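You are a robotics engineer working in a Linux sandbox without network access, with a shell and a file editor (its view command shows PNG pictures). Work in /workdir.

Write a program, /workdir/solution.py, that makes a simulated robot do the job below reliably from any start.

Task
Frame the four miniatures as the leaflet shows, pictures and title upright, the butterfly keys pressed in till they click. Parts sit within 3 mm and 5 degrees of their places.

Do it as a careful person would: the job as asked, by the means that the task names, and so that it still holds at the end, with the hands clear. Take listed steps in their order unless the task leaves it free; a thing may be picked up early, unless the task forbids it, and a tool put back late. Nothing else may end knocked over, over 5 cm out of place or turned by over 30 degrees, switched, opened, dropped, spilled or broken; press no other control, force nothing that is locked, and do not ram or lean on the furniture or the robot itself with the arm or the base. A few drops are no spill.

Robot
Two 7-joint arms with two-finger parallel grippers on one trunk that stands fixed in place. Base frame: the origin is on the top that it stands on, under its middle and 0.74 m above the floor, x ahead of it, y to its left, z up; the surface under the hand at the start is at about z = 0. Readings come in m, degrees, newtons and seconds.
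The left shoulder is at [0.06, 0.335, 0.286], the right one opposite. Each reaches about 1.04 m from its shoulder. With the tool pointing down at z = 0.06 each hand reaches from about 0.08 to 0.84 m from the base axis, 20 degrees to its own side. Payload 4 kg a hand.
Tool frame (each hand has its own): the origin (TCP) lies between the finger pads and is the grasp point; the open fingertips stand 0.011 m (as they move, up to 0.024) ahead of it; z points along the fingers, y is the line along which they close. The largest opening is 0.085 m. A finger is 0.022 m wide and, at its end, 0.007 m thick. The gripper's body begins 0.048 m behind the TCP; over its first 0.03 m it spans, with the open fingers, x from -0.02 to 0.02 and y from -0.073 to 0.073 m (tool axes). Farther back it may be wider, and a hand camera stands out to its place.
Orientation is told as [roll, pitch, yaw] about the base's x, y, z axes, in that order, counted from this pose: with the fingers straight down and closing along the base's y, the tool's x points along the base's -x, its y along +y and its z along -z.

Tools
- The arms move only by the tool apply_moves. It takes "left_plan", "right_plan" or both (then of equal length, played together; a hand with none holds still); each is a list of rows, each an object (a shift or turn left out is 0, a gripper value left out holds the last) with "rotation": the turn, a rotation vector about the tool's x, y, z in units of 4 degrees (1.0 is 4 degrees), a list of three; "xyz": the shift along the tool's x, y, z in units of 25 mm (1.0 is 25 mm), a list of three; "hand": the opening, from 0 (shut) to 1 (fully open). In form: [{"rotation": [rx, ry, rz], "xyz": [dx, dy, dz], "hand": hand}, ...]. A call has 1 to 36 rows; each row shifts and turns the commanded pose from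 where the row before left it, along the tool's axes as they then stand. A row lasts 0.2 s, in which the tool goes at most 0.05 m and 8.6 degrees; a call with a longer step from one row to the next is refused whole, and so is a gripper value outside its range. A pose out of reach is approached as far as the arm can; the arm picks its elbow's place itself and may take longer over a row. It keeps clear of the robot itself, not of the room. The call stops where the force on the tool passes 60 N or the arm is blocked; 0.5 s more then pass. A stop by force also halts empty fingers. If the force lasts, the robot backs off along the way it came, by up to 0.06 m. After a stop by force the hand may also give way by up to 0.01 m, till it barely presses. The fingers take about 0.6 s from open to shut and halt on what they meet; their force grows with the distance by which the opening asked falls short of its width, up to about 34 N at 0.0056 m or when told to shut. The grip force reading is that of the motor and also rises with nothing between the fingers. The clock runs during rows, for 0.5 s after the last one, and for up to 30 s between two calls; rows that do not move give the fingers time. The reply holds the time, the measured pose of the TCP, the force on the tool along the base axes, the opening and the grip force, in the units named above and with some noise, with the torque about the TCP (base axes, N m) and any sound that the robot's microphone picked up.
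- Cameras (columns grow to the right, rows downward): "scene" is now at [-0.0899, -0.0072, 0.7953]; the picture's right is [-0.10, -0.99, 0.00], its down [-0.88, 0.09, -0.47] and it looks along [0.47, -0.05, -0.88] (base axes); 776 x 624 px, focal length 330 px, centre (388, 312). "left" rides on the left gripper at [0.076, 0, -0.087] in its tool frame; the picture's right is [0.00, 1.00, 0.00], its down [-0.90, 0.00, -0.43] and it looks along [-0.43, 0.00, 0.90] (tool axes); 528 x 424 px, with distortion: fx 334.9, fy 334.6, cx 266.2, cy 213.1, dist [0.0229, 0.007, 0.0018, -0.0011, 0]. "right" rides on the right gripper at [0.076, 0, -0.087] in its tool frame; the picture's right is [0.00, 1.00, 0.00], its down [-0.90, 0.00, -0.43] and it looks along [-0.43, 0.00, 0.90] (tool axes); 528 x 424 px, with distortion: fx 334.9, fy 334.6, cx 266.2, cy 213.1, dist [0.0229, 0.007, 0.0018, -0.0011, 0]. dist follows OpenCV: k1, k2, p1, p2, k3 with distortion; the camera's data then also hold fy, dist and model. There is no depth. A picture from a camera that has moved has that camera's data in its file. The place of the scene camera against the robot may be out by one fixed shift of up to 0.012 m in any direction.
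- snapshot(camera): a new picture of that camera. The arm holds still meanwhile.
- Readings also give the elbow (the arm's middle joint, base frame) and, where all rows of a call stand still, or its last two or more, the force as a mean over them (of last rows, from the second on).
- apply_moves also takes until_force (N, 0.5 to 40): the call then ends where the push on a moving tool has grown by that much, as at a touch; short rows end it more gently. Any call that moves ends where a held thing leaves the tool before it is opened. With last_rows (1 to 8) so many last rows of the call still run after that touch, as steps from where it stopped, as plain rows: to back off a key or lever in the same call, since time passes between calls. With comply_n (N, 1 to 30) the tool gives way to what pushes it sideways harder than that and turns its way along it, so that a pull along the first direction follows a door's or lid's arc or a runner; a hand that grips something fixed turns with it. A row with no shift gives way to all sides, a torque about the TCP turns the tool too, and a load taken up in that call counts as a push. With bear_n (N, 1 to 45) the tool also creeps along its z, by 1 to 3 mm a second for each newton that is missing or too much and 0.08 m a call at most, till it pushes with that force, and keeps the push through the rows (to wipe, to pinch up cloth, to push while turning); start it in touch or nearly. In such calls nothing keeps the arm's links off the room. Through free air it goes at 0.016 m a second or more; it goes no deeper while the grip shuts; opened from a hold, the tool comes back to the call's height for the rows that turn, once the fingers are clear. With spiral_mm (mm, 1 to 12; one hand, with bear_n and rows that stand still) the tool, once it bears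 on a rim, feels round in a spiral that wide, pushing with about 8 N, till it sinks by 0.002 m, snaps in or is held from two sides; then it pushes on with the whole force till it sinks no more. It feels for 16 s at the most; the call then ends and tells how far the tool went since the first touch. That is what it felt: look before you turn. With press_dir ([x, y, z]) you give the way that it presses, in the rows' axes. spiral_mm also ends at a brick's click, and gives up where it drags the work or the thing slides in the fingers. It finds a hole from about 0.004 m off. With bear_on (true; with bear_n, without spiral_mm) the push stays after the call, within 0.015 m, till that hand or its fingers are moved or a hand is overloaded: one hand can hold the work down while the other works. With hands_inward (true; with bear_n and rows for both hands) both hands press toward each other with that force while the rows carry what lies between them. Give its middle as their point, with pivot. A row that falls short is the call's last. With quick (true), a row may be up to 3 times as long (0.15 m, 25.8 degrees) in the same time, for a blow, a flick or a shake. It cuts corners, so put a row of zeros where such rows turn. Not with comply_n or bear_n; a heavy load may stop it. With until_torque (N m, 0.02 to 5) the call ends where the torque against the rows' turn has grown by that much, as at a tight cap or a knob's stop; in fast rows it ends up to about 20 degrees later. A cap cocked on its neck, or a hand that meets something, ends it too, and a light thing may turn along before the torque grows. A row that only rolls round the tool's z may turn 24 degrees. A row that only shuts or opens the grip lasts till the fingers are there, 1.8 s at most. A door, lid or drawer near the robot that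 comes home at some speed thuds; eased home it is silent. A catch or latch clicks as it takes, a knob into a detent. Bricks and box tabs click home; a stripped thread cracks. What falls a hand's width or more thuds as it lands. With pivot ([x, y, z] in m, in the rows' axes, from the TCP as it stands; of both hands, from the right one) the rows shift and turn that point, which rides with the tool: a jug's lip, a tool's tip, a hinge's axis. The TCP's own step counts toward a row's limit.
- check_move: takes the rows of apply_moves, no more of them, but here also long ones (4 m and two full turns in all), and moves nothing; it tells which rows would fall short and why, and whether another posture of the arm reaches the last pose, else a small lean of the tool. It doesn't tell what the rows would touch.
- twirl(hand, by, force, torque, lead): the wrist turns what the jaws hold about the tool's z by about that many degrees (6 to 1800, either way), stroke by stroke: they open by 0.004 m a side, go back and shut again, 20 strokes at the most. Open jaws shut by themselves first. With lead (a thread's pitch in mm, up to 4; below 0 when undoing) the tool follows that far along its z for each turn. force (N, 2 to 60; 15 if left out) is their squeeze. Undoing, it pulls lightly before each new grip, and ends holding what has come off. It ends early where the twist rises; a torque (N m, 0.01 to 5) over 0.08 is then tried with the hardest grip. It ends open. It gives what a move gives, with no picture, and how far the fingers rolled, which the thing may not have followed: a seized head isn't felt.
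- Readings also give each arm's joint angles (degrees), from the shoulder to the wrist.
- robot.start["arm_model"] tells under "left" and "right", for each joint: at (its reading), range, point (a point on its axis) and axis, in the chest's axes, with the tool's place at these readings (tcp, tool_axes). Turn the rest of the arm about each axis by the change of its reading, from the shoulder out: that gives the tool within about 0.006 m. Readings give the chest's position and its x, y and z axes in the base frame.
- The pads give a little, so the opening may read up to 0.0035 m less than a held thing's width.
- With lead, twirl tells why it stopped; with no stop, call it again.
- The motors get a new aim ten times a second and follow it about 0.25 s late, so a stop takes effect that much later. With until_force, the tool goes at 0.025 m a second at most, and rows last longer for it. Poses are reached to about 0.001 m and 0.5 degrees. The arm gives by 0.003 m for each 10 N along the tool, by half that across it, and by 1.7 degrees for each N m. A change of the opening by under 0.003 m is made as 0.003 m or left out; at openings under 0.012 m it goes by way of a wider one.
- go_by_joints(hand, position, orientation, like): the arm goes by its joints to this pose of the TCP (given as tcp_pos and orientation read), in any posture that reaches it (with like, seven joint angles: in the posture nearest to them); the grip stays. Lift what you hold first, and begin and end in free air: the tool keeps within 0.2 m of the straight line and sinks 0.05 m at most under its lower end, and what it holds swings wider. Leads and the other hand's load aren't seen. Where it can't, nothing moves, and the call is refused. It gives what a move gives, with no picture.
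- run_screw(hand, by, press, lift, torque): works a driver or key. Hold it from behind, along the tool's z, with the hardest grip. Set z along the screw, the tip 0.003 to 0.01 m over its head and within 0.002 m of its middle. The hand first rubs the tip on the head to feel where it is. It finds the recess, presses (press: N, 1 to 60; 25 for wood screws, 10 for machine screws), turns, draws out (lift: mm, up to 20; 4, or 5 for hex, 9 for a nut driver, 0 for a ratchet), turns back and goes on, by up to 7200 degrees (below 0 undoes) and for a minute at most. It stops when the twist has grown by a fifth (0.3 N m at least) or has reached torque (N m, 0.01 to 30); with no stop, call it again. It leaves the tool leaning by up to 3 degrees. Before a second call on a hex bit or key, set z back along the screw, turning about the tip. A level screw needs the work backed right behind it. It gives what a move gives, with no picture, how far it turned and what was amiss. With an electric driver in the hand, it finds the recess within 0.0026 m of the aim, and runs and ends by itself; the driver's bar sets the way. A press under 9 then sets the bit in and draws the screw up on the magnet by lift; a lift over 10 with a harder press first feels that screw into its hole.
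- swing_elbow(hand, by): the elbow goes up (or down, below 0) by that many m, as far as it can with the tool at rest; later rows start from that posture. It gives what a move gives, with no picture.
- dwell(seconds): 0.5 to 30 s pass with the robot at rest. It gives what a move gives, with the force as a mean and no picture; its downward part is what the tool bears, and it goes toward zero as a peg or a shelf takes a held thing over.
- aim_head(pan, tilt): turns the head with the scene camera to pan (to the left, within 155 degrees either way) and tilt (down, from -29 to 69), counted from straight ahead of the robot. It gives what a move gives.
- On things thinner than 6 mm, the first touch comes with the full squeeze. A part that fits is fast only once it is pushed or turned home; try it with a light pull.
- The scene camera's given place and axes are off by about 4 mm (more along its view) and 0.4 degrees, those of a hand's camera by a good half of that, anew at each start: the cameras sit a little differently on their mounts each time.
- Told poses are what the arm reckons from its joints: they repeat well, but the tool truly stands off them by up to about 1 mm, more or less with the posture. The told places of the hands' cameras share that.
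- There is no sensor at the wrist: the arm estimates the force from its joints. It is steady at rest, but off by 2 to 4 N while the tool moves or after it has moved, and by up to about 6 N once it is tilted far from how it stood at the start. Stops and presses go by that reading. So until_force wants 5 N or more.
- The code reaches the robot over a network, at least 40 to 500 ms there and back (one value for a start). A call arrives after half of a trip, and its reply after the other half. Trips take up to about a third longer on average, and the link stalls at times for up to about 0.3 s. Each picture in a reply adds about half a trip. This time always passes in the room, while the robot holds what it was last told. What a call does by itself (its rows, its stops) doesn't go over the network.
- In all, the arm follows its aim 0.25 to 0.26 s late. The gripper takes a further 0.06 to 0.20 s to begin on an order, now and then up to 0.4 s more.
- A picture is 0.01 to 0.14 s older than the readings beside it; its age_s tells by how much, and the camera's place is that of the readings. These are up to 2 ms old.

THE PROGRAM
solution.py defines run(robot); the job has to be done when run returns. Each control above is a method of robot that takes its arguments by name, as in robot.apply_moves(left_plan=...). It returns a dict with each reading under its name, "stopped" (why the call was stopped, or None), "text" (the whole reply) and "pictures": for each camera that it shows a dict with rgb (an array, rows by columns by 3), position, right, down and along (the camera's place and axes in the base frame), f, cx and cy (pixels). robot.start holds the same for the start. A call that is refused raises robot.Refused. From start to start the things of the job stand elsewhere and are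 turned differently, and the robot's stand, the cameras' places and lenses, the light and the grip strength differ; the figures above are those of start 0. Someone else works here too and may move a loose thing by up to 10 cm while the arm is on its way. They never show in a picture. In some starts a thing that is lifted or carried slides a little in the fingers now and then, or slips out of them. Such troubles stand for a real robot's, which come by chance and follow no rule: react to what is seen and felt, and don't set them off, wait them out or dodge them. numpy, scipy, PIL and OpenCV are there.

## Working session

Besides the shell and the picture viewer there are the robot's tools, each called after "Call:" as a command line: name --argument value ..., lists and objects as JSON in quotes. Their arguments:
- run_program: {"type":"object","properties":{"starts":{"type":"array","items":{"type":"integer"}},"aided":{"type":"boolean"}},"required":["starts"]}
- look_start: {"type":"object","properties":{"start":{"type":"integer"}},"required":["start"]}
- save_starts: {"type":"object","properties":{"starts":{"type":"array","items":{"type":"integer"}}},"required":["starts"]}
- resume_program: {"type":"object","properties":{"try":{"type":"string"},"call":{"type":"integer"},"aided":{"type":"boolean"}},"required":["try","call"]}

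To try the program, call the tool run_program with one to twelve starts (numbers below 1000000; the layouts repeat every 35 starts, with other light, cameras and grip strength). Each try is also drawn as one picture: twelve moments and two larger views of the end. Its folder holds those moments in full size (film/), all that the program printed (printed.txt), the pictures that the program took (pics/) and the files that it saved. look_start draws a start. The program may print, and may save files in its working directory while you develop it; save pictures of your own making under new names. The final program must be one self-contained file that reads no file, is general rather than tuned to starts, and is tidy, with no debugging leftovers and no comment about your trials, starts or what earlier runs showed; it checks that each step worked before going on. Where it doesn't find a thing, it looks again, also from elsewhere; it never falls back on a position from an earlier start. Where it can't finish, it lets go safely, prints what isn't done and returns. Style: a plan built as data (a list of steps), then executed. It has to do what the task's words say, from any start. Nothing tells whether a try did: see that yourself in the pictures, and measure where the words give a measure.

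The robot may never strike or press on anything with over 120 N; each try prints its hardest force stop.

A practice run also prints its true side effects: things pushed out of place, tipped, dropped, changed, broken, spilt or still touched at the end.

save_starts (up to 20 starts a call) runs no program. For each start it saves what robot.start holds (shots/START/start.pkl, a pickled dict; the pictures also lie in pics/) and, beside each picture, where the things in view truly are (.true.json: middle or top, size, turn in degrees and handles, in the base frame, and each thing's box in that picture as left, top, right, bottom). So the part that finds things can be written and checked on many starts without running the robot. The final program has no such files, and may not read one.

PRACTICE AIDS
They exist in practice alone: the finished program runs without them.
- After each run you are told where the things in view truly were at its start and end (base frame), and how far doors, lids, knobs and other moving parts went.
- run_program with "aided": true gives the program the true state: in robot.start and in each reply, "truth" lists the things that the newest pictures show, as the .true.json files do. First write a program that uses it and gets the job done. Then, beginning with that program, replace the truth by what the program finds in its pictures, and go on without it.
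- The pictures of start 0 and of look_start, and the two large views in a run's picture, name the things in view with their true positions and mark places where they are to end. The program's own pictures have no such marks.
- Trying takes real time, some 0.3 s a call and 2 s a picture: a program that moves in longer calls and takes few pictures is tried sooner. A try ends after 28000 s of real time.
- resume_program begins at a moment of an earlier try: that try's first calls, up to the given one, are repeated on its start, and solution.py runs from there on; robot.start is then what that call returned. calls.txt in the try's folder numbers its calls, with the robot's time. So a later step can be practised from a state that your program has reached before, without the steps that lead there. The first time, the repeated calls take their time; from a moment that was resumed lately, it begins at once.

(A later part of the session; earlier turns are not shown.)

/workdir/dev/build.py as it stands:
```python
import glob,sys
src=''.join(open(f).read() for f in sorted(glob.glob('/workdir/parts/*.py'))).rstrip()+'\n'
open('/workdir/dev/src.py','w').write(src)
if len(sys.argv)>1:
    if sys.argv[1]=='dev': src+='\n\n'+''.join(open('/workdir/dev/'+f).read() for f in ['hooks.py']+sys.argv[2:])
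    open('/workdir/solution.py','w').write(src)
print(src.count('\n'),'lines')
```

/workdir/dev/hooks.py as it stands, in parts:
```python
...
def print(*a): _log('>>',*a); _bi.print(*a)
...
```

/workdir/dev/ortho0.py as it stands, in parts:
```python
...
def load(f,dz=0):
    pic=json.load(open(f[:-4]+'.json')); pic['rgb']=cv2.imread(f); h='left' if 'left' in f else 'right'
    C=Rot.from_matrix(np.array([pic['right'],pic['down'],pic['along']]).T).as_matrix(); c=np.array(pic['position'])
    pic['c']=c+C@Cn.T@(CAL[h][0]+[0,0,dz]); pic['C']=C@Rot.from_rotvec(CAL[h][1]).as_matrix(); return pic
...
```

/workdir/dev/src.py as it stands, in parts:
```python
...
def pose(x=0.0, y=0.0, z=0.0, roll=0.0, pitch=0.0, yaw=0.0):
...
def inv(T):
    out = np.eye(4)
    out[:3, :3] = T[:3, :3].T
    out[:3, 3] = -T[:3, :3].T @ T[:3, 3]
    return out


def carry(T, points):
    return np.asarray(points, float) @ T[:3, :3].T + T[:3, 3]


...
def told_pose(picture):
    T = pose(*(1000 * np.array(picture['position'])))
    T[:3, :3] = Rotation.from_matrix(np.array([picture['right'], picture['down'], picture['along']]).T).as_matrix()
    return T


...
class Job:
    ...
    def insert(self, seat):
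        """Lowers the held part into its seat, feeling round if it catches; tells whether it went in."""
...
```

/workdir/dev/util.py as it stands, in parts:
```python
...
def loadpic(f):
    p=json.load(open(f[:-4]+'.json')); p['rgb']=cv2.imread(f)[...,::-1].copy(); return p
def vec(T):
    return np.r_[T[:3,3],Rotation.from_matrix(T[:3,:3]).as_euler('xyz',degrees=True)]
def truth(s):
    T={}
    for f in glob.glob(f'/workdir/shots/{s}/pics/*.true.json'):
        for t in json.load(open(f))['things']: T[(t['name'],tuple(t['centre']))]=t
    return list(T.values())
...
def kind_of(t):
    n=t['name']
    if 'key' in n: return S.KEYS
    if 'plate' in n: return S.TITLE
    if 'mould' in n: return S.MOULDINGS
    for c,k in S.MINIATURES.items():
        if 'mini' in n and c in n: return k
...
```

```bash
cd /workdir && ls shots/21 shots/21/pics runs/023* | head -40; cat dev/util.py; cat dev/smoke.py; cat dev/hooks.py; cat /tmp/p1.py
```

```text
runs/023_start20:
calls.txt
film
film.png
pics
printed.txt
solution.py

runs/023_start21:
calls.txt
film
film.png
pics
printed.txt
solution.py

runs/023_start22:
calls.txt
film
film.png
pics
printed.txt
solution.py

runs/023_start23:
calls.txt
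film
film.png
pics
printed.txt
solution.py

runs/023_start24:
calls.txt
film
film.png
pics
printed.txt
solution.py

import sys,json,pickle,glob,os,time
sys.path.insert(0,'/workdir/dev')
import numpy as np,cv2
np.set_printoptions(precision=2,suppress=True,linewidth=200)
import src as S
from src import *
def loadpic(f):
    p=json.load(open(f[:-4]+'.json')); p['rgb']=cv2.imread(f)[...,::-1].copy(); return p
def vec(T):
    return np.r_[T[:3,3],Rotation.from_matrix(T[:3,:3]).as_euler('xyz',degrees=True)]
def truth(s):
    T={}
    for f in glob.glob(f'/workdir/shots/{s}/pics/*.true.json'):
        for t in json.load(open(f))['things']: T[(t['name'],tuple(t['centre']))]=t
    return list(T.values())
def tpose(t):
    return pose(t['centre'][0]*1000,t['centre'][1]*1000,t['foot_top_z'][0]*1000,yaw=t['yaw']+(45 if 'key' in t['name'] else 0))
def overlay(view,items,scale=2,crop=None):
    im=cv2.resize(view.image[...,::-1].astype(np.uint8),None,fx=scale,fy=scale,interpolation=cv2.INTER_CUBIC)
    m=cv2.resize(view.free,None,fx=scale,fy=scale,interpolation=cv2.INTER_NEAREST)
    cs,_=cv2.findContours(m,cv2.RETR_LIST,cv2.CHAIN_APPROX_SIMPLE); cv2.drawContours(im,cs,-1,(255,0,255),1)
    for shape,T,col in items:
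        P,_,w=shape.edges(carry(inv(T),view.pose[:3,3]))
        for p in (view.project(carry(T,P))+.5)*scale-.5: cv2.circle(im,(int(round(p[0])),int(round(p[1]))),1 if scale>1 else 0,col,-1)
    if crop is not None:
        (x,y),r=crop; x=int(x*scale);y=int(y*scale); r=int(r*scale)
        im=cv2.copyMakeBorder(im,r,r,r,r,0)[max(y,0):max(y,0)+2*r,max(x,0):max(x,0)+2*r]
    return im
def montage(ims,cols,f='/tmp/m.png'):
    h=max(i.shape[0] for i in ims); w=max(i.shape[1] for i in ims)
    W=np.zeros((h*((len(ims)+cols-1)//cols),w*cols,3),np.uint8)
    for i,im in enumerate(ims): W[h*(i//cols):h*(i//cols)+im.shape[0],w*(i%cols):w*(i%cols)+im.shape[1]]=im
    cv2.imwrite(f,W)
def mkshape(spec):
    if isinstance(spec,str): return getattr(S,spec)
    if isinstance(spec,tuple): return Round(*spec[1])
    return Group((mkshape(m),T) for m,T in spec)
class Run:
    """A try's folder: its calls, pictures (by hook call number) and fits."""
    def __init__(s,name):
        s.dir='/workdir/runs/'+name; s.log=pickle.load(open(s.dir+'/log.pkl','rb')); s.fits=pickle.load(open(s.dir+'/fits.pkl','rb'))
        snaps=[(n,kw['camera']) for n,name,kw,r in s.log if name=='snapshot']
        files=sorted(f for f in glob.glob(s.dir+'/pics/*.png') if not os.path.basename(f).startswith('000'))
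        files.sort(key=lambda f:int(os.path.basename(f).split('_')[0]))
        s.file=dict(zip([n for n,c in snaps][::-1],files[::-1]))
    def view(s,fit):
        v=View(loadpic(s.file[fit['n']]),fit['cam']); v.free=np.unpackbits(fit['free'])[:v.free.size].reshape(v.free.shape).copy(); return v
    def reading(s,n):
        return [r for m,name,kw,r in s.log if m<=n and isinstance(r,dict) and 'left_tcp_pos' in r][-1]
    def tool(s,n):
        h=[kw['camera'] for m,name,kw,r in s.log if m==n][0]; r=s.reading(n)
        return pose(*(1000*np.array(r[h+'_tcp_pos'])),*r[h+'_orientation'])@DOWN
def crops(R,items,r=70,scale=3,cols=4,f='/tmp/m.png'):
    """items: (call n, base point or None)"""
    ims=[]
    for n,pt in items:
        fs=[q for q in R.fits if n in q['ns']]
        v=View(loadpic(R.file[n]),fs[0]['cams'][fs[0]['ns'].index(n)] if fs else told_pose(loadpic(R.file[n])))
        c=v.project(np.array([pt],float))[0] if pt is not None else (264,212)
        im=overlay(v,[],scale,(c,r)).copy(); cv2.putText(im,str(n),(4,18),0,0.6,(255,255,255),2); ims.append(im)
    if f: montage(ims,cols,f)
    return ims
def truths(R,n,name):
    r=[r for m,nm,kw,r in R.log if m==n][0]
    return [(t['centre'],t['yaw'],t['tilt'],t['foot_top_z']) for t in r.get('truth',[]) if name in t['name']]
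def kind_of(t):
    n=t['name']
    if 'key' in n: return S.KEYS
    if 'plate' in n: return S.TITLE
    if 'mould' in n: return S.MOULDINGS
    for c,k in S.MINIATURES.items():
        if 'mini' in n and c in n: return k
def pictures(names,who=None):
    """(run, n, view, truth list) for each hand picture that has a fit."""
    for name in names:
        R=Run(name); done=set(); L={n:(nm,kw,r) for n,nm,kw,r in R.log}
        for f in R.fits:
            if f['n'] in done or L[f['n']][1].get('camera') not in('left','right') or (who and f['who'] not in who): continue
            done.add(f['n']); yield R,f['n'],R.view(f),L[f['n']][2].get('truth',[]),f['who']
import sys; sys.path.insert(0,'/workdir'); sys.path.insert(0,'/workdir/dev')
import pickle,numpy as np, solution as Z, util
rows=pickle.load(open('/tmp/held.pkl','rb'))
if hasattr(Z,'_LOG'): Z._LOG.append((1,'x',{},{}))
for name,kind in(('MOULDING',Z.MOULDINGS),('PLATE',Z.TITLE),('KEY',Z.KEYS),('MINIATURE',Z.MINIATURES['red'])):
    r=[r for r in rows if r['name']==name][0]
    v=Z.View(util.loadpic(r['file']),r['cam']); Z.held_pose(v,kind,r['expected'],r['tool'])
    Z.spot([v,v],Z.WAYS_TO_LIE.get(kind.name,[kind]),r['expected'][:2,3],30,[],[(Z.BOARD,Z.pose(345,-70))])
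if hasattr(Z,'_LOG'): pickle.dumps(Z._SEEN); print(len(Z._SEEN),{f['who'] for f in Z._SEEN}); print(Z._TXT[0])
# undefined names
import ast,builtins,symtable
src=open('/workdir/solution.py').read()
def walk(t):
    for s in t.get_symbols():
        if s.is_global() and s.is_referenced() and not hasattr(Z,s.get_name()) and not hasattr(builtins,s.get_name()): print('UNDEFINED',s.get_name(),t.get_name())
    for c in t.get_children(): walk(c)
walk(symtable.symtable(src,'s','exec'))
# the planner for tumbled parts
job=Z.Job.__new__(Z.Job); B=Z.pose(345,-70,15,yaw=-90)
job.arms=type('A',(),dict(room=Z.Room(B,Z.pose(600,-70,yaw=-90)),joints={h:Z.parked(h)[1] for h in Z.HANDS},hand=None))()
job.filled=Z.PLACES[:8]; job.failed=[]; job.struck_off=[]
import time
for place in (Z.CORNERS[0],Z.NAMEPLATE):
    for k in Z.WAYS_TO_LIE[place.kind.name][1:]:
        for T in (Z.pose(190,-126,yaw=75),Z.pose(420,200,yaw=10)):
            p=Z.Part(k,T); job.loose=[p]; t=time.time(); g=job.plan_grasp(p,place)
            print(k.name,k.shape.height,g.hand,'cost %.0f'%g.cost,util.vec(g.stopover).round(),'%.1fs'%(time.time()-t))
job.filled=Z.PLACES[:4]
others=[Z.Part(Z.MOULDINGS,Z.pose(x,y,yaw=a)) for x,y,a in((391,207,25),(346,-422,22),(335,305,0))]+[Z.Part(Z.TITLE,Z.pose(397,-289,yaw=-115))]+[Z.Part(Z.KEYS,Z.pose(x,y)) for x,y in((322,99),(244,95),(117,179),(403,111))]
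for k in Z.TUMBLED_MOULDINGS:
    for T in (Z.pose(616,-432,yaw=-132),Z.pose(616,-432,yaw=48),Z.pose(345,-70,27,yaw=30)):
        p=Z.Part(k,T); job.loose=others+[p]; t=time.time()
        try:
            g=job.plan_grasp(p,Z.BOTTOM)
            print(k.name,k.shape.height,g.hand,'cost %.0f'%g.cost,util.vec(g.stopover).round(),'%.1fs'%(time.time()-t),'bench %.1f'%Z.hand_overlap(g.stopover@g.tool,g.width,g.width+5,[]),(Z.moved_balls(g.stopover@g.tool,Z.hand_balls(g.width+5))@(0,0,1,-1)).round()[:8])
        except Z.Trouble as e: print(e,'%.1fs'%(time.time()-t))
# ======== development hooks (not part of the final program)
import pickle as _pickle, time as _time, traceback as _tb, builtins as _bi, sys as _sys
_LOG=[]; _TXT=[]
def _vec(T): return np.round(np.r_[T[:3,3],Rotation.from_matrix(T[:3,:3]).as_euler('xyz',degrees=True)],2).tolist()
def _log(*a): _TXT.append(' '.join(str(x) for x in a))
def print(*a): _log('>>',*a); _bi.print(*a)
class _Rec:
    def __init__(s,robot): s._r=robot; s.start=robot.start; s.Refused=robot.Refused; s.n=0; s.keep('start',{},robot.start)
    def keep(s,name,kw,r):
        r=dict(r); r['pictures']={k:{a:b for a,b in p.items() if a!='rgb'} for k,p in (r.get('pictures') or {}).items()}; _LOG.append((s.n,name,kw,r))
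    def __getattr__(s,name):
        def call(**kw):
            s.n+=1; t=_time.time()
            if s.n>600: raise RuntimeError('too many calls')
            try: r=getattr(s._r,name)(**kw)
            except s._r.Refused as e:
                _LOG.append((s.n,name,kw,str(e))); _log(s.n,name,'REFUSED',e); raise
            s.keep(name,kw,r)
            h=kw.get('hand') or ('left' if 'left_plan' in kw else 'right')
            if 'time_s' in r and name!='snapshot':
                extra={k:v for k,v in r.items() if not k.startswith(('left','right','chest','head','time','text','pictures','truth','stopped'))}
                opt={k:v for k,v in kw.items() if k in('until_force','bear_n','spiral_mm')}
                _log(s.n,name[:5],h[0],opt or '','t',r['time_s'],np.round(np.array(r[h+'_tcp_pos'])*1000,1).tolist(),r[h+'_orientation'],'F',r[h+'_wrist_force'],'w',round(r[h+'_grip_width']*1000,1),r[h+'_finger_force'],np.round(r[h+'_joint angles']).astype(int).tolist(),(r['stopped'] or '').replace('the force on the tool changed by as much as was asked; the commanded pose now lies on the row\'s line, as far along as the tool got','touch'),extra or '')
            else: _log(s.n,name,kw.get('camera',''))
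            return r
        return call
_refine=refine
_vinit=View.__init__
def _vi(s,*a,**k): _vinit(s,*a,**k); s.n=_LOG[-1][0]
View.__init__=_vi
_NAMES={id(v):k for k,v in list(globals().items()) if isinstance(v,(Prism,Round))}
_NAMES.update({id(IN_HAND[MOULDING]):'MOULDING',id(IN_HAND[KEY]):'KEY'})
def _spec(s):
    return _NAMES.get(id(s)) or ([(_spec(m),T) for m,T in s.members] if isinstance(s,Group) else ('round',s.rings))
_SEEN=[]
def _who():
    f=_sys._getframe(2)
    return f.f_code.co_qualname.split('.<locals>')[0].split('.')[-1]
def refine(views,shape,guess,*a,**k):
    view=views[-1]; s=_refine(views,shape,guess,*a,**k); _SEEN.append(dict(n=view.n,cam=view.pose,free=np.packbits(view.free),shape=_spec(shape),guess=guess,args=a,kw=k,pose=s.pose,support=s.support,seen=s.seen,who=_who(),ns=[v.n for v in views],cams=[v.pose for v in views]))
    if _SEEN[-1]['who']!='held_pose': _log('     fit',_SEEN[-1]['who'],_NAMES.get(id(shape),'group'),_vec(s.pose),'d',_vec(inv(guess)@s.pose),'sup %.2f seen %.2f'%(s.support,s.seen))
    return s
_held=held_pose
def held_pose(view,kind,expected,tool):
    s=_held(view,kind,expected,tool); _log('     fit held',kind.name,_vec(s.pose),'d',_vec(inv(expected)@s.pose),'sup %.2f seen %.2f'%(s.support,s.seen)); return s
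_run=run
def run(robot):
    t=_time.time(); rec=_Rec(robot)
    try: _run(rec)
    except Exception: _log(_tb.format_exc()); print('CRASH',repr(_sys.exc_info()[1]),[(f.lineno,f.name) for f in _tb.extract_tb(_sys.exc_info()[2])][-4:])
    finally:
        last=[r for _,_,_,r in _LOG if isinstance(r,dict) and 'time_s' in r][-1]
        _bi.print('calls',rec.n,'sim',last['time_s'],'real',round(_time.time()-t))
        open('log.txt','w').write('\n'.join(_TXT)+'\n'); _pickle.dump(_LOG,open('log.pkl','wb')); _pickle.dump(_SEEN,open('fits.pkl','wb'))
import sys; sys.path.insert(0,'/workdir/dev')
from util import *
def job_for(B,L,loose,filled):
    job=Job.__new__(Job)
    job.arms=type('A',(),dict(room=Room(B,L),joints={h:parked(h)[1] for h in HANDS},hand=None))()
    job.filled=PLACES[:filled]; job.failed=[]; job.struck_off=[]; job.loose=loose
    return job
def leaf(x,y,yaw): return pose(x,y,yaw=yaw)@pose(0,-84)
for name,B,L,part,pi in (('20',pose(345,-270,15,yaw=-90),leaf(648,-314,-89),Part(KEYS,pose(167,-402,yaw=-2)),11),
                      ('26',pose(345,-70,15,yaw=-90),leaf(653,-133,-91),Part(MINIATURES['yellow'],pose(132,-134,yaw=-34)),1),
                      ('31',pose(345,-70,15,yaw=-90),leaf(622,-188,-76),Part(MINIATURES['blue'],pose(543,67,yaw=164)),3)):
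    job=job_for(B,L,[part],pi); g=job.plan_grasp(part,PLACES[pi])
    print(name,g and (g.hand,round(g.cost,1),vec(part.pose@g.tool@DOWN).round(),g.joints.round(),g.stopover is not None))
    room=job.arms.room
    for o in grips(part,job.obstacles(part),[])[:40]:
        for h in HANDS:
            grip=part.pose@o.tool; 
            c,q=room.posture(h,[grip],hand_balls(o.opening)); c2,q2=room.posture(h,[grip@pose(*part.kind.look),grip],hand_balls(o.opening))
            if q is not None and name!='31': print('   ',h,round(o.cost,1),vec(grip@DOWN).round(),round(c,1),q.round(),round(c2,1))
```

View /workdir/shots/21/pics/000_scene.png

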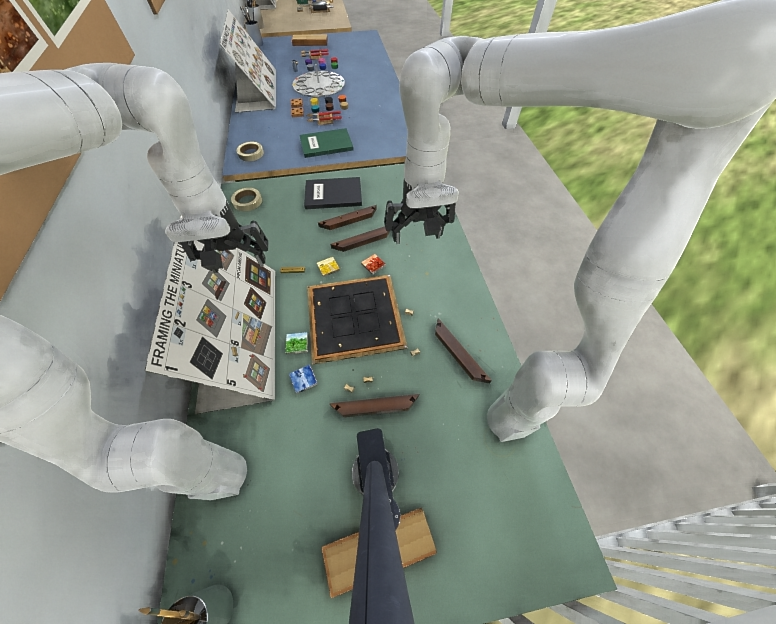

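```bash
cd /workdir && python3 dev/build.py && cat > /tmp/lay.py <<'EOF'
import sys; sys.path.insert(0,'/workdir/dev')
from util import *
allp=[]
for s in range(32):
    T=truth(s); names={}
    for t in T: names.setdefault(t['name'],[]).append(t)
    if s==0: print({k:len(v) for k,v in names.items()})
    b=[t for t in T if 'frame back' in t['name'] or 'back' in t['name']][0]
    B=pose(b['centre'][0]*1000,b['centre'][1]*1000,yaw=b['yaw'])
    l=[t for t in T if 'leaflet' in t['name']]
    st=pickle.load(open(f'/workdir/shots/{s}/start.pkl','rb'))
    L=inv(B)@pose(l[0]['centre'][0]*1000,l[0]['centre'][1]*1000,yaw=l[0]['yaw']) if l else None
    print(s,vec(B)[[0,1,5]].round(),'leaf',vec(L)[[0,1,5]].round() if l else None,'robot',vec(inv(B))[[0,1,5]].round(),'head',st['head pan, tilt'],'L',np.round(st['left_tcp_pos'],2),'R',np.round(st['right_tcp_pos'],2))
    for t in T:
        k=kind_of(t)
        if k: allp.append((s,k.name,*carry(inv(B),np.array(t['centre'])*1000)[:2]))
import collections
for k in sorted({p[1] for p in allp}):
    a=np.array([p[2:] for p in allp if p[1]==k]); print(k,len(a),a.min(0).round(),a.max(0).round())
EOF
python3 /tmp/lay.py
```

```text
1714 lines
{'green miniature painting': 1, 'yellow miniature painting': 1, 'red miniature painting': 1, 'blue miniature painting': 1, 'pinned moulding': 1, 'moulding': 3, 'title plate': 1, 'butterfly key': 4, 'leaflet': 1, 'frame back': 1, 'shut pencil case': 1}
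0 [345. -70. -90.] leaf [-16. 327.   0.] robot [ -70. -345.   90.] head [-5.9, 62.1] L [0.43 0.18 0.3 ] R [ 0.49 -0.24  0.3 ]
1 [345. -70. -90.] leaf [  0. 324.   0.] robot [ -70. -345.   90.] head [-4.4, 64.0] L [0.46 0.29 0.33] R [ 0.5  -0.2   0.24]
2 [345. -70. -90.] leaf [ -6. 321.   0.] robot [ -70. -345.   90.] head [-8.2, 60.5] L [0.42 0.19 0.27] R [ 0.44 -0.15  0.33]
3 [345. 130. -90.] leaf [-31. 325.   0.] robot [ 130. -345.   90.] head [18.8, 63.7] L [0.45 0.5  0.35] R [0.45 0.09 0.3 ]
4 [345. -70. -90.] leaf [  0. 324.   0.] robot [ -70. -345.   90.] head [-11.7, 67.2] L [0.5  0.21 0.3 ] R [ 0.45 -0.1   0.27]
5 [345. -70. -90.] leaf [  3. 322.   0.] robot [ -70. -345.   90.] head [-8.5, 68.0] L [0.48 0.26 0.27] R [ 0.45 -0.07  0.24]
6 [345. -70. -90.] leaf [ 12. 320.   0.] robot [ -70. -345.   90.] head [-10.8, 68.0] L [0.47 0.27 0.35] R [ 0.49 -0.24  0.27]
7 [345. -70. -90.] leaf [  0. 324.   0.] robot [ -70. -345.   90.] head [-2.8, 60.7] L [0.52 0.36 0.31] R [ 0.45 -0.09  0.27]
8 [345. -70. -90.] leaf [ 60. 295.   6.] robot [ -70. -345.   90.] head [-4.8, 63.9] L [0.46 0.29 0.29] R [ 0.46 -0.06  0.27]Traceback (most recent call last):
  File "/tmp/lay.py", line 8, in <module>
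    b=[t for t in T if 'frame back' in t['name'] or 'back' in t['name']][0]
      ~~~~~~~~~~~~~~~~~~~~~~~~~~~~~~~~~~~~~~~~~~~~~~~~~~~~~~~~~~~~~~~~~~^^^
IndexError: list index out of range
```

```bash
cd /workdir && python3 - <<'EOF'
import sys; sys.path.insert(0,'/workdir/dev')
from util import *
for t in truth(21): print(t['name'],np.round(np.array(t['centre'])*1000),t['yaw'],np.round(np.array(t.get('size',[0]))*1000))
st=pickle.load(open('/workdir/shots/21/start.pkl','rb'))
for k,v in st.items():
    if k not in('pictures','arm_model','text'): print(k,v)
print(st['text'][:3000])
EOF
cat runs/023_start21/printed.txt | head -30; cat runs/023_start21/calls.txt | head -20
```

```text
green miniature painting [358. 162.   6.] -94.0 [56. 56. 12.]
yellow miniature painting [616.  55.   6.] -72.0 [56. 56. 12.]
red miniature painting [601. -90.   6.] -60.0 [56. 56. 12.]
blue miniature painting [251. 149.   6.] 17.0 [56. 56. 12.]
pinned moulding [821. -39.  16.] 104.0 [224.  32.  31.]
moulding [147. -23.  11.] 86.0 [224.  32.  22.]
moulding [712. -73.  11.] 104.0 [224.  32.  22.]
moulding [ 252. -266.   11.] 23.0 [224.  32.  22.]
title plate [625. 167.   5.] -98.0 [76. 18.  9.]
butterfly key [ 401. -164.    7.] 17.0 [24. 24. 13.]
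butterfly key [219. -15.   7.] -141.0 [24. 24. 13.]
butterfly key [ 272. -152.    7.] 59.0 [24. 24. 13.]
butterfly key [205.  36.   7.] 9.0 [24. 24. 13.]
leaflet [420. 319. 133.] 0.0 [420. 193. 265.]
frame back [420.  -5.  15.] 0.0 [224. 224.  18.]
stopped None
time_s 0.0
left_tcp_pos [0.4071, 0.2136, 0.2957]
left_orientation [0.0, 0.0, 0.0]
left_wrist_force [0.0, 0.0, 0.0]
left_torque [0.0, 0.0, 0.0]
left_grip_width 0.0851
left_finger_force 0.1
left_joint angles [0.4, 10.3, -21.4, 98.0, 3.9, 72.4, 157.3]
left_elbow [0.133, 0.3351, 0.7]
right_tcp_pos [0.4263, -0.1719, 0.2884]
right_orientation [0.0, 0.0, 0.0]
right_wrist_force [0.0, 0.0, 0.0]
right_torque [0.0, 0.0, 0.0]
right_grip_width 0.0851
right_finger_force 0.1
right_joint angles [-10.6, 19.3, -45.9, 93.0, 14.3, 73.7, 142.3]
right_elbow [0.191, -0.3619, 0.6839]
chest position [0.0, -0.0003, 0.2858]
chest axes [[1.0, 0.0, 0.0], [0.0, 1.0, 0.0], [0.0, 0.0, 1.0]]
head pan, tilt [-10.1, 57.5]
time_s: 0.0
left_tcp_pos: [0.4071, 0.2136, 0.2957]
left_orientation: [0.0, 0.0, 0.0]
left_wrist_force: [0.0, 0.0, 0.0]
left_torque: [0.0, 0.0, 0.0]
left_grip_width: 0.0851
left_finger_force: 0.1
left_joint angles: [0.4, 10.3, -21.4, 98.0, 3.9, 72.4, 157.3]
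left_elbow: [0.133, 0.3351, 0.7]
right_tcp_pos: [0.4263, -0.1719, 0.2884]
right_orientation: [0.0, 0.0, 0.0]
right_wrist_force: [0.0, 0.0, 0.0]
right_torque: [0.0, 0.0, 0.0]
right_grip_width: 0.0851
right_finger_force: 0.1
right_joint angles: [-10.6, 19.3, -45.9, 93.0, 14.3, 73.7, 142.3]
right_elbow: [0.191, -0.3619, 0.6839]
chest position: [0.0, -0.0003, 0.2858]
chest axes: [[1.0, 0.0, 0.0], [0.0, 1.0, 0.0], [0.0, 0.0, 1.0]]
head pan, tilt: [-10.1, 57.5]
find the frame: the arm was stopped on its way
find the frame: the arm was stopped on its way
find the frame: the arm was stopped on its way
stand clear: the arm was stopped on its way
stand clear: the arm was stopped on its way
stand clear: the arm was stopped on its way
Not done: find the frame; set up the left camera; set up the right camera; find the parts; fit the green miniature; fit the yellow miniature; fit the red miniature; fit the blue miniature; fit the pinned moulding; fit the right moulding; fit the top moulding; fit the left moulding; fit the top right key; press the top right key; fit the top left key; press the top left key; fit the bottom left key; press the bottom left key; fit the bottom right key; press the bottom right key; fit the title plate; look over the frame
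1 0.1 s snapshot
2 4.5 s go_by_joints
3 4.7 s snapshot
4 6.7 s go_by_joints
5 6.9 s snapshot
6 8.9 s go_by_joints
7 10.5 s go_by_joints
8 12.1 s go_by_joints
9 13.6 s go_by_joints
```

```bash
cd /workdir && sed -i "s/    b=\[t for t in T if 'frame back' in t\['name'\] or 'back' in t\['name'\]\]\[0\]/    b=[t for t in T if 'frame back' in t['name']]\n    if not b: print(s,'no back',len(T)); continue\n    b=b[0]/" /tmp/lay.py && python3 /tmp/lay.py; ls shots/9 shots/9/pics
```

```text
{'green miniature painting': 1, 'yellow miniature painting': 1, 'red miniature painting': 1, 'blue miniature painting': 1, 'pinned moulding': 1, 'moulding': 3, 'title plate': 1, 'butterfly key': 4, 'leaflet': 1, 'frame back': 1, 'shut pencil case': 1}
0 [345. -70. -90.] leaf [-16. 327.   0.] robot [ -70. -345.   90.] head [-5.9, 62.1] L [0.43 0.18 0.3 ] R [ 0.49 -0.24  0.3 ]
1 [345. -70. -90.] leaf [  0. 324.   0.] robot [ -70. -345.   90.] head [-4.4, 64.0] L [0.46 0.29 0.33] R [ 0.5  -0.2   0.24]
2 [345. -70. -90.] leaf [ -6. 321.   0.] robot [ -70. -345.   90.] head [-8.2, 60.5] L [0.42 0.19 0.27] R [ 0.44 -0.15  0.33]
3 [345. 130. -90.] leaf [-31. 325.   0.] robot [ 130. -345.   90.] head [18.8, 63.7] L [0.45 0.5  0.35] R [0.45 0.09 0.3 ]
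4 [345. -70. -90.] leaf [  0. 324.   0.] robot [ -70. -345.   90.] head [-11.7, 67.2] L [0.5  0.21 0.3 ] R [ 0.45 -0.1   0.27]
5 [345. -70. -90.] leaf [  3. 322.   0.] robot [ -70. -345.   90.] head [-8.5, 68.0] L [0.48 0.26 0.27] R [ 0.45 -0.07  0.24]
6 [345. -70. -90.] leaf [ 12. 320.   0.] robot [ -70. -345.   90.] head [-10.8, 68.0] L [0.47 0.27 0.35] R [ 0.49 -0.24  0.27]
7 [345. -70. -90.] leaf [  0. 324.   0.] robot [ -70. -345.   90.] head [-2.8, 60.7] L [0.52 0.36 0.31] R [ 0.45 -0.09  0.27]
8 [345. -70. -90.] leaf [ 60. 295.   6.] robot [ -70. -345.   90.] head [-4.8, 63.9] L [0.46 0.29 0.29] R [ 0.46 -0.06  0.27]
9 no back 16
10 [345. -70. -90.] leaf [  0. 323.  -1.] robot [ -70. -345.   90.] head [-9.6, 60.5] L [0.43 0.17 0.35] R [ 0.44 -0.13  0.32]
11 no back 16
12 [345. 130. -90.] leaf [  0. 324.   0.] robot [ 130. -345.   90.] head [12.1, 62.8] L [0.43 0.45 0.31] R [0.38 0.01 0.3 ]
13 [ 345. -270.  -90.] leaf [ 41. 321.   1.] robot [-270. -345.   90.] head [-31.9, 63.4] L [ 0.45 -0.08  0.31] R [ 0.42 -0.62  0.28]
14 [345. -70. -90.] leaf [  0. 324.   0.] robot [ -70. -345.   90.] head [-6.8, 53.5] L [0.44 0.12 0.28] R [ 0.48 -0.25  0.26]
15 [345. 130. -90.] leaf [  5. 322.  -2.] robot [ 130. -345.   90.] head [17.0, 61.8] L [0.47 0.48 0.24] R [0.37 0.05 0.26]
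16 [345. 230. -90.] leaf [  0. 324.   0.] robot [ 230. -345.   90.] head [28.6, 58.8] L [0.41 0.44 0.34] R [0.37 0.05 0.25]
17 [345. -70. -90.] leaf [ -6. 326.   0.] robot [ -70. -345.   90.] head [-1.8, 61.2] L [0.43 0.17 0.28] R [ 0.43 -0.16  0.34]
18 [345. -70. -90.] leaf [  0. 324.   0.] robot [ -70. -345.   90.] head [-2.6, 68.8] L [0.49 0.24 0.28] R [ 0.44 -0.15  0.28]
19 [345. -70. -90.] leaf [  0. 324.   0.] robot [ -70. -345.   90.] head [-3.4, 68.8] L [0.43 0.17 0.26] R [ 0.42 -0.18  0.31]
20 [ 345. -270.  -90.] leaf [ 44. 303.   1.] robot [-270. -345.   90.] head [-22.9, 58.9] L [ 0.54 -0.02  0.32] R [ 0.49 -0.6   0.28]
21 [420.  -5.   0.] leaf [  0. 324.   0.] robot [-420.    5.    0.] head [-10.1, 57.5] L [0.41 0.21 0.3 ] R [ 0.43 -0.17  0.29]
22 [295. 130. -90.] leaf [  9. 320.   0.] robot [ 130. -295.   90.] head [10.7, 63.4] L [0.48 0.58 0.28] R [0.37 0.04 0.27]
23 [345. -70. -90.] leaf [-16. 323.  -1.] robot [ -70. -345.   90.] head [-8.4, 56.3] L [0.47 0.28 0.25] R [ 0.42 -0.18  0.31]
24 no back 16
25 [345. -70. -90.] leaf [-14. 319.   0.] robot [ -70. -345.   90.] head [-14.3, 65.3] L [0.42 0.18 0.33] R [ 0.42 -0.18  0.31]
26 [345. -70. -90.] leaf [ 63. 308.  -1.] robot [ -70. -345.   90.] head [-5.1, 61.8] L [0.42 0.2  0.35] R [ 0.53 -0.25  0.24]
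27 [345. -70. -90.] leaf [ 20. 321.   0.] robot [ -70. -345.   90.] head [-5.8, 61.8] L [0.43 0.17 0.27] R [ 0.44 -0.12  0.25]
28 [345. -70. -90.] leaf [  0. 324.   0.] robot [ -70. -345.   90.] head [-5.6, 52.9] L [0.43 0.17 0.25] R [ 0.48 -0.26  0.3 ]
29 [345. -70. -90.] leaf [ 32. 317.   1.] robot [ -70. -345.   90.] head [-10.3, 66.6] L [0.51 0.19 0.27] R [ 0.44 -0.13  0.32]
30 [ 345. -270.  -90.] leaf [ 11. 325.   1.] robot [-270. -345.   90.] head [-26.7, 64.6] L [ 0.38 -0.03  0.28] R [ 0.4  -0.43  0.34]
31 [345. -70. -90.] leaf [118. 277.  14.] robot [ -70. -345.   90.] head [-4.5, 59.9] L [0.42 0.18 0.33] R [ 0.49 -0.23  0.28]
blue miniature 29 [-450. -214.] [-112.  183.]
butterfly key 113 [-470. -304.] [168. 216.]
green miniature 28 [-287. -287.] [ 88. 229.]
moulding 116 [-457. -267.] [434. 290.]
red miniature 29 [-101. -142.] [341. 335.]
title plate 29 [ -26. -177.] [412. 276.]
yellow miniature 29 [ -70. -224.] [356. 267.]
shots/9:
pics
start.pkl

shots/9/pics:
000_left.json
000_left.png
000_left.true.json
000_right.json
000_right.png
000_right.true.json
000_scene.json
000_scene.png
000_scene.true.json
```

```bash
cd /workdir && cat /tmp/col2.py; ls -la /tmp/col*.p*; cat dev/ed.py; cat dev/build.py; grep -h REFUSED runs/0[12]*/log.txt | cut -c1-200 | sed 's/^[0-9]* //' | sort | uniq -c | sort -rn | head
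```

```text
import sys; sys.path.insert(0,'/workdir/dev')
from util import *
rows=pickle.load(open('/tmp/col.pkl','rb'))
def share(t,c):
    t=t.astype(np.float32)
    return np.clip(np.max([np.minimum(t-lo,hi-t).min(-1) for lo,hi in np.swapaxes(COLOURS[c],1,2)],axis=0)/0.08+0.5,0,1).mean()
K={k.name:k.colour for k in [*MINIATURES.values(),KEYS,TITLE,MOULDINGS]}
for n,c in K.items():
    R=[r for r in rows if r[2]==n]; v=np.array([share(r[3],c) for r in R])
    print(n,len(R),np.percentile(v,(0,1,5,50)).round(2),[(R[i][0],R[i][1][:3]) for i in np.argsort(v)[:4]],{o:round(max(share(r[3],o) for r in R),2) for o in MINIATURES if o!=c} if 'mini' in n else '')
R=[r for r in rows if 'key' in r[2]]; v=np.array([share(r[3],'pale wood') for r in R])
for i in np.argsort(v)[:14]: print(R[i][0],R[i][1],v[i].round(2),np.median(R[i][3].astype(float),0).round(2))
for name in ('yellow miniature','title plate'):
  for r in [r for r in rows if r[2]==name and r[0]==26][:3]: print(name,np.percentile(r[3].astype(float),(10,30,50,70,90),axis=0).T.round(2).tolist())
COLOURS['yellow']=[((0.10, 0.60), (-9, -0.80), (-0.1, 9)),((0.0,0.2),(-9,-0.5),(0.03,9))]
for n in K:
    R=[r for r in rows if r[2]==n]; v=np.array([share(r[3],'yellow') for r in R]); print(n,np.percentile(v,(0,5,50,100)).round(2))
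R=[r for r in rows if 'key' in r[2]]; v=np.array([share(r[3],'pale wood') for r in R]); ims=[]
for i in np.argsort(v)[:4]:
    ims.append(cv2.imread(glob.glob(f'/workdir/runs/0[12]*_start{R[i][0]}/pics/{R[i][1]}')[-1]))
montage(ims,2)
-rw-r--r-- 1 agent agent 810247 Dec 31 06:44 /tmp/col.pkl
-rw-r--r-- 1 agent agent   1094 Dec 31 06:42 /tmp/col.py
-rw-r--r-- 1 agent agent   1516 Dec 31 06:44 /tmp/col2.py
def sub(f,*pairs):
    f='/workdir/'+f; s=open(f).read()
    for a,b in zip(pairs[::2],pairs[1::2]):
        assert s.count(a)==1,(f,s.count(a),a); s=s.replace(a,b)
    open(f,'w').write(s)
def cut(f,a,b,new):
    f='/workdir/'+f; s=open(f).read(); assert s.count(a)==1,(f,a,s.count(a)); i=s.index(a); j=s.index(b,i+1) if b else len(s)
    open(f,'w').write(s[:i]+new+s[j:])
import glob,sys
src=''.join(open(f).read() for f in sorted(glob.glob('/workdir/parts/*.py'))).rstrip()+'\n'
open('/workdir/dev/src.py','w').write(src)
if len(sys.argv)>1:
    if sys.argv[1]=='dev': src+='\n\n'+''.join(open('/workdir/dev/'+f).read() for f in ['hooks.py']+sys.argv[2:])
    open('/workdir/solution.py','w').write(src)
print(src.count('\n'),'lines')
      4 go_by_joints REFUSED it found no way there; nothing moved
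```

```bash
cd /workdir && cat > /tmp/wall.py <<'EOF'
import sys; sys.path.insert(0,'/workdir/dev')
from util import *
p=loadpic('/workdir/shots/21/pics/000_scene.png'); C=told_pose(p)
def ray(u,v): return C[:3,:3]@np.array([(u-p['cx'])/p['f'],(v-p['cy'])/p['f'],1])
def onz(u,v,z=0): r=ray(u,v); return C[:3,3]+r*(z-C[2,3])/r[2]
def ony(u,v,y): r=ray(u,v); return C[:3,3]+r*(y-C[1,3])/r[1]
for uv in((222,183),(175,505),(163,595),(405,165),(617,590),(472,260)): print(uv,onz(*uv).round())
for uv in((135,58),(20,295),(72,228)): print('cork',uv,ony(*uv,440).round())
EOF
python3 /tmp/wall.py; python3 - <<'EOF'
import cv2
ims=[cv2.imread(f'/workdir/shots/{s}/pics/000_scene.png') for s in (9,24)]
import numpy as np
cv2.imwrite('/tmp/m.png',np.hstack(ims))
EOF
```

```text
(222, 183) [1125.  436.    0.]
(175, 505) [ 17. 429.   0.]
(163, 595) [-131.  426.    0.]
(405, 165) [1115. -298.    0.]
(617, 590) [-274. -421.    0.]
(472, 260) [ 569. -408.    0.]
cork (135, 58) [980. 440. 461.]
cork (20, 295) [258. 440. 439.]
cork (72, 228) [415. 440. 417.]
```

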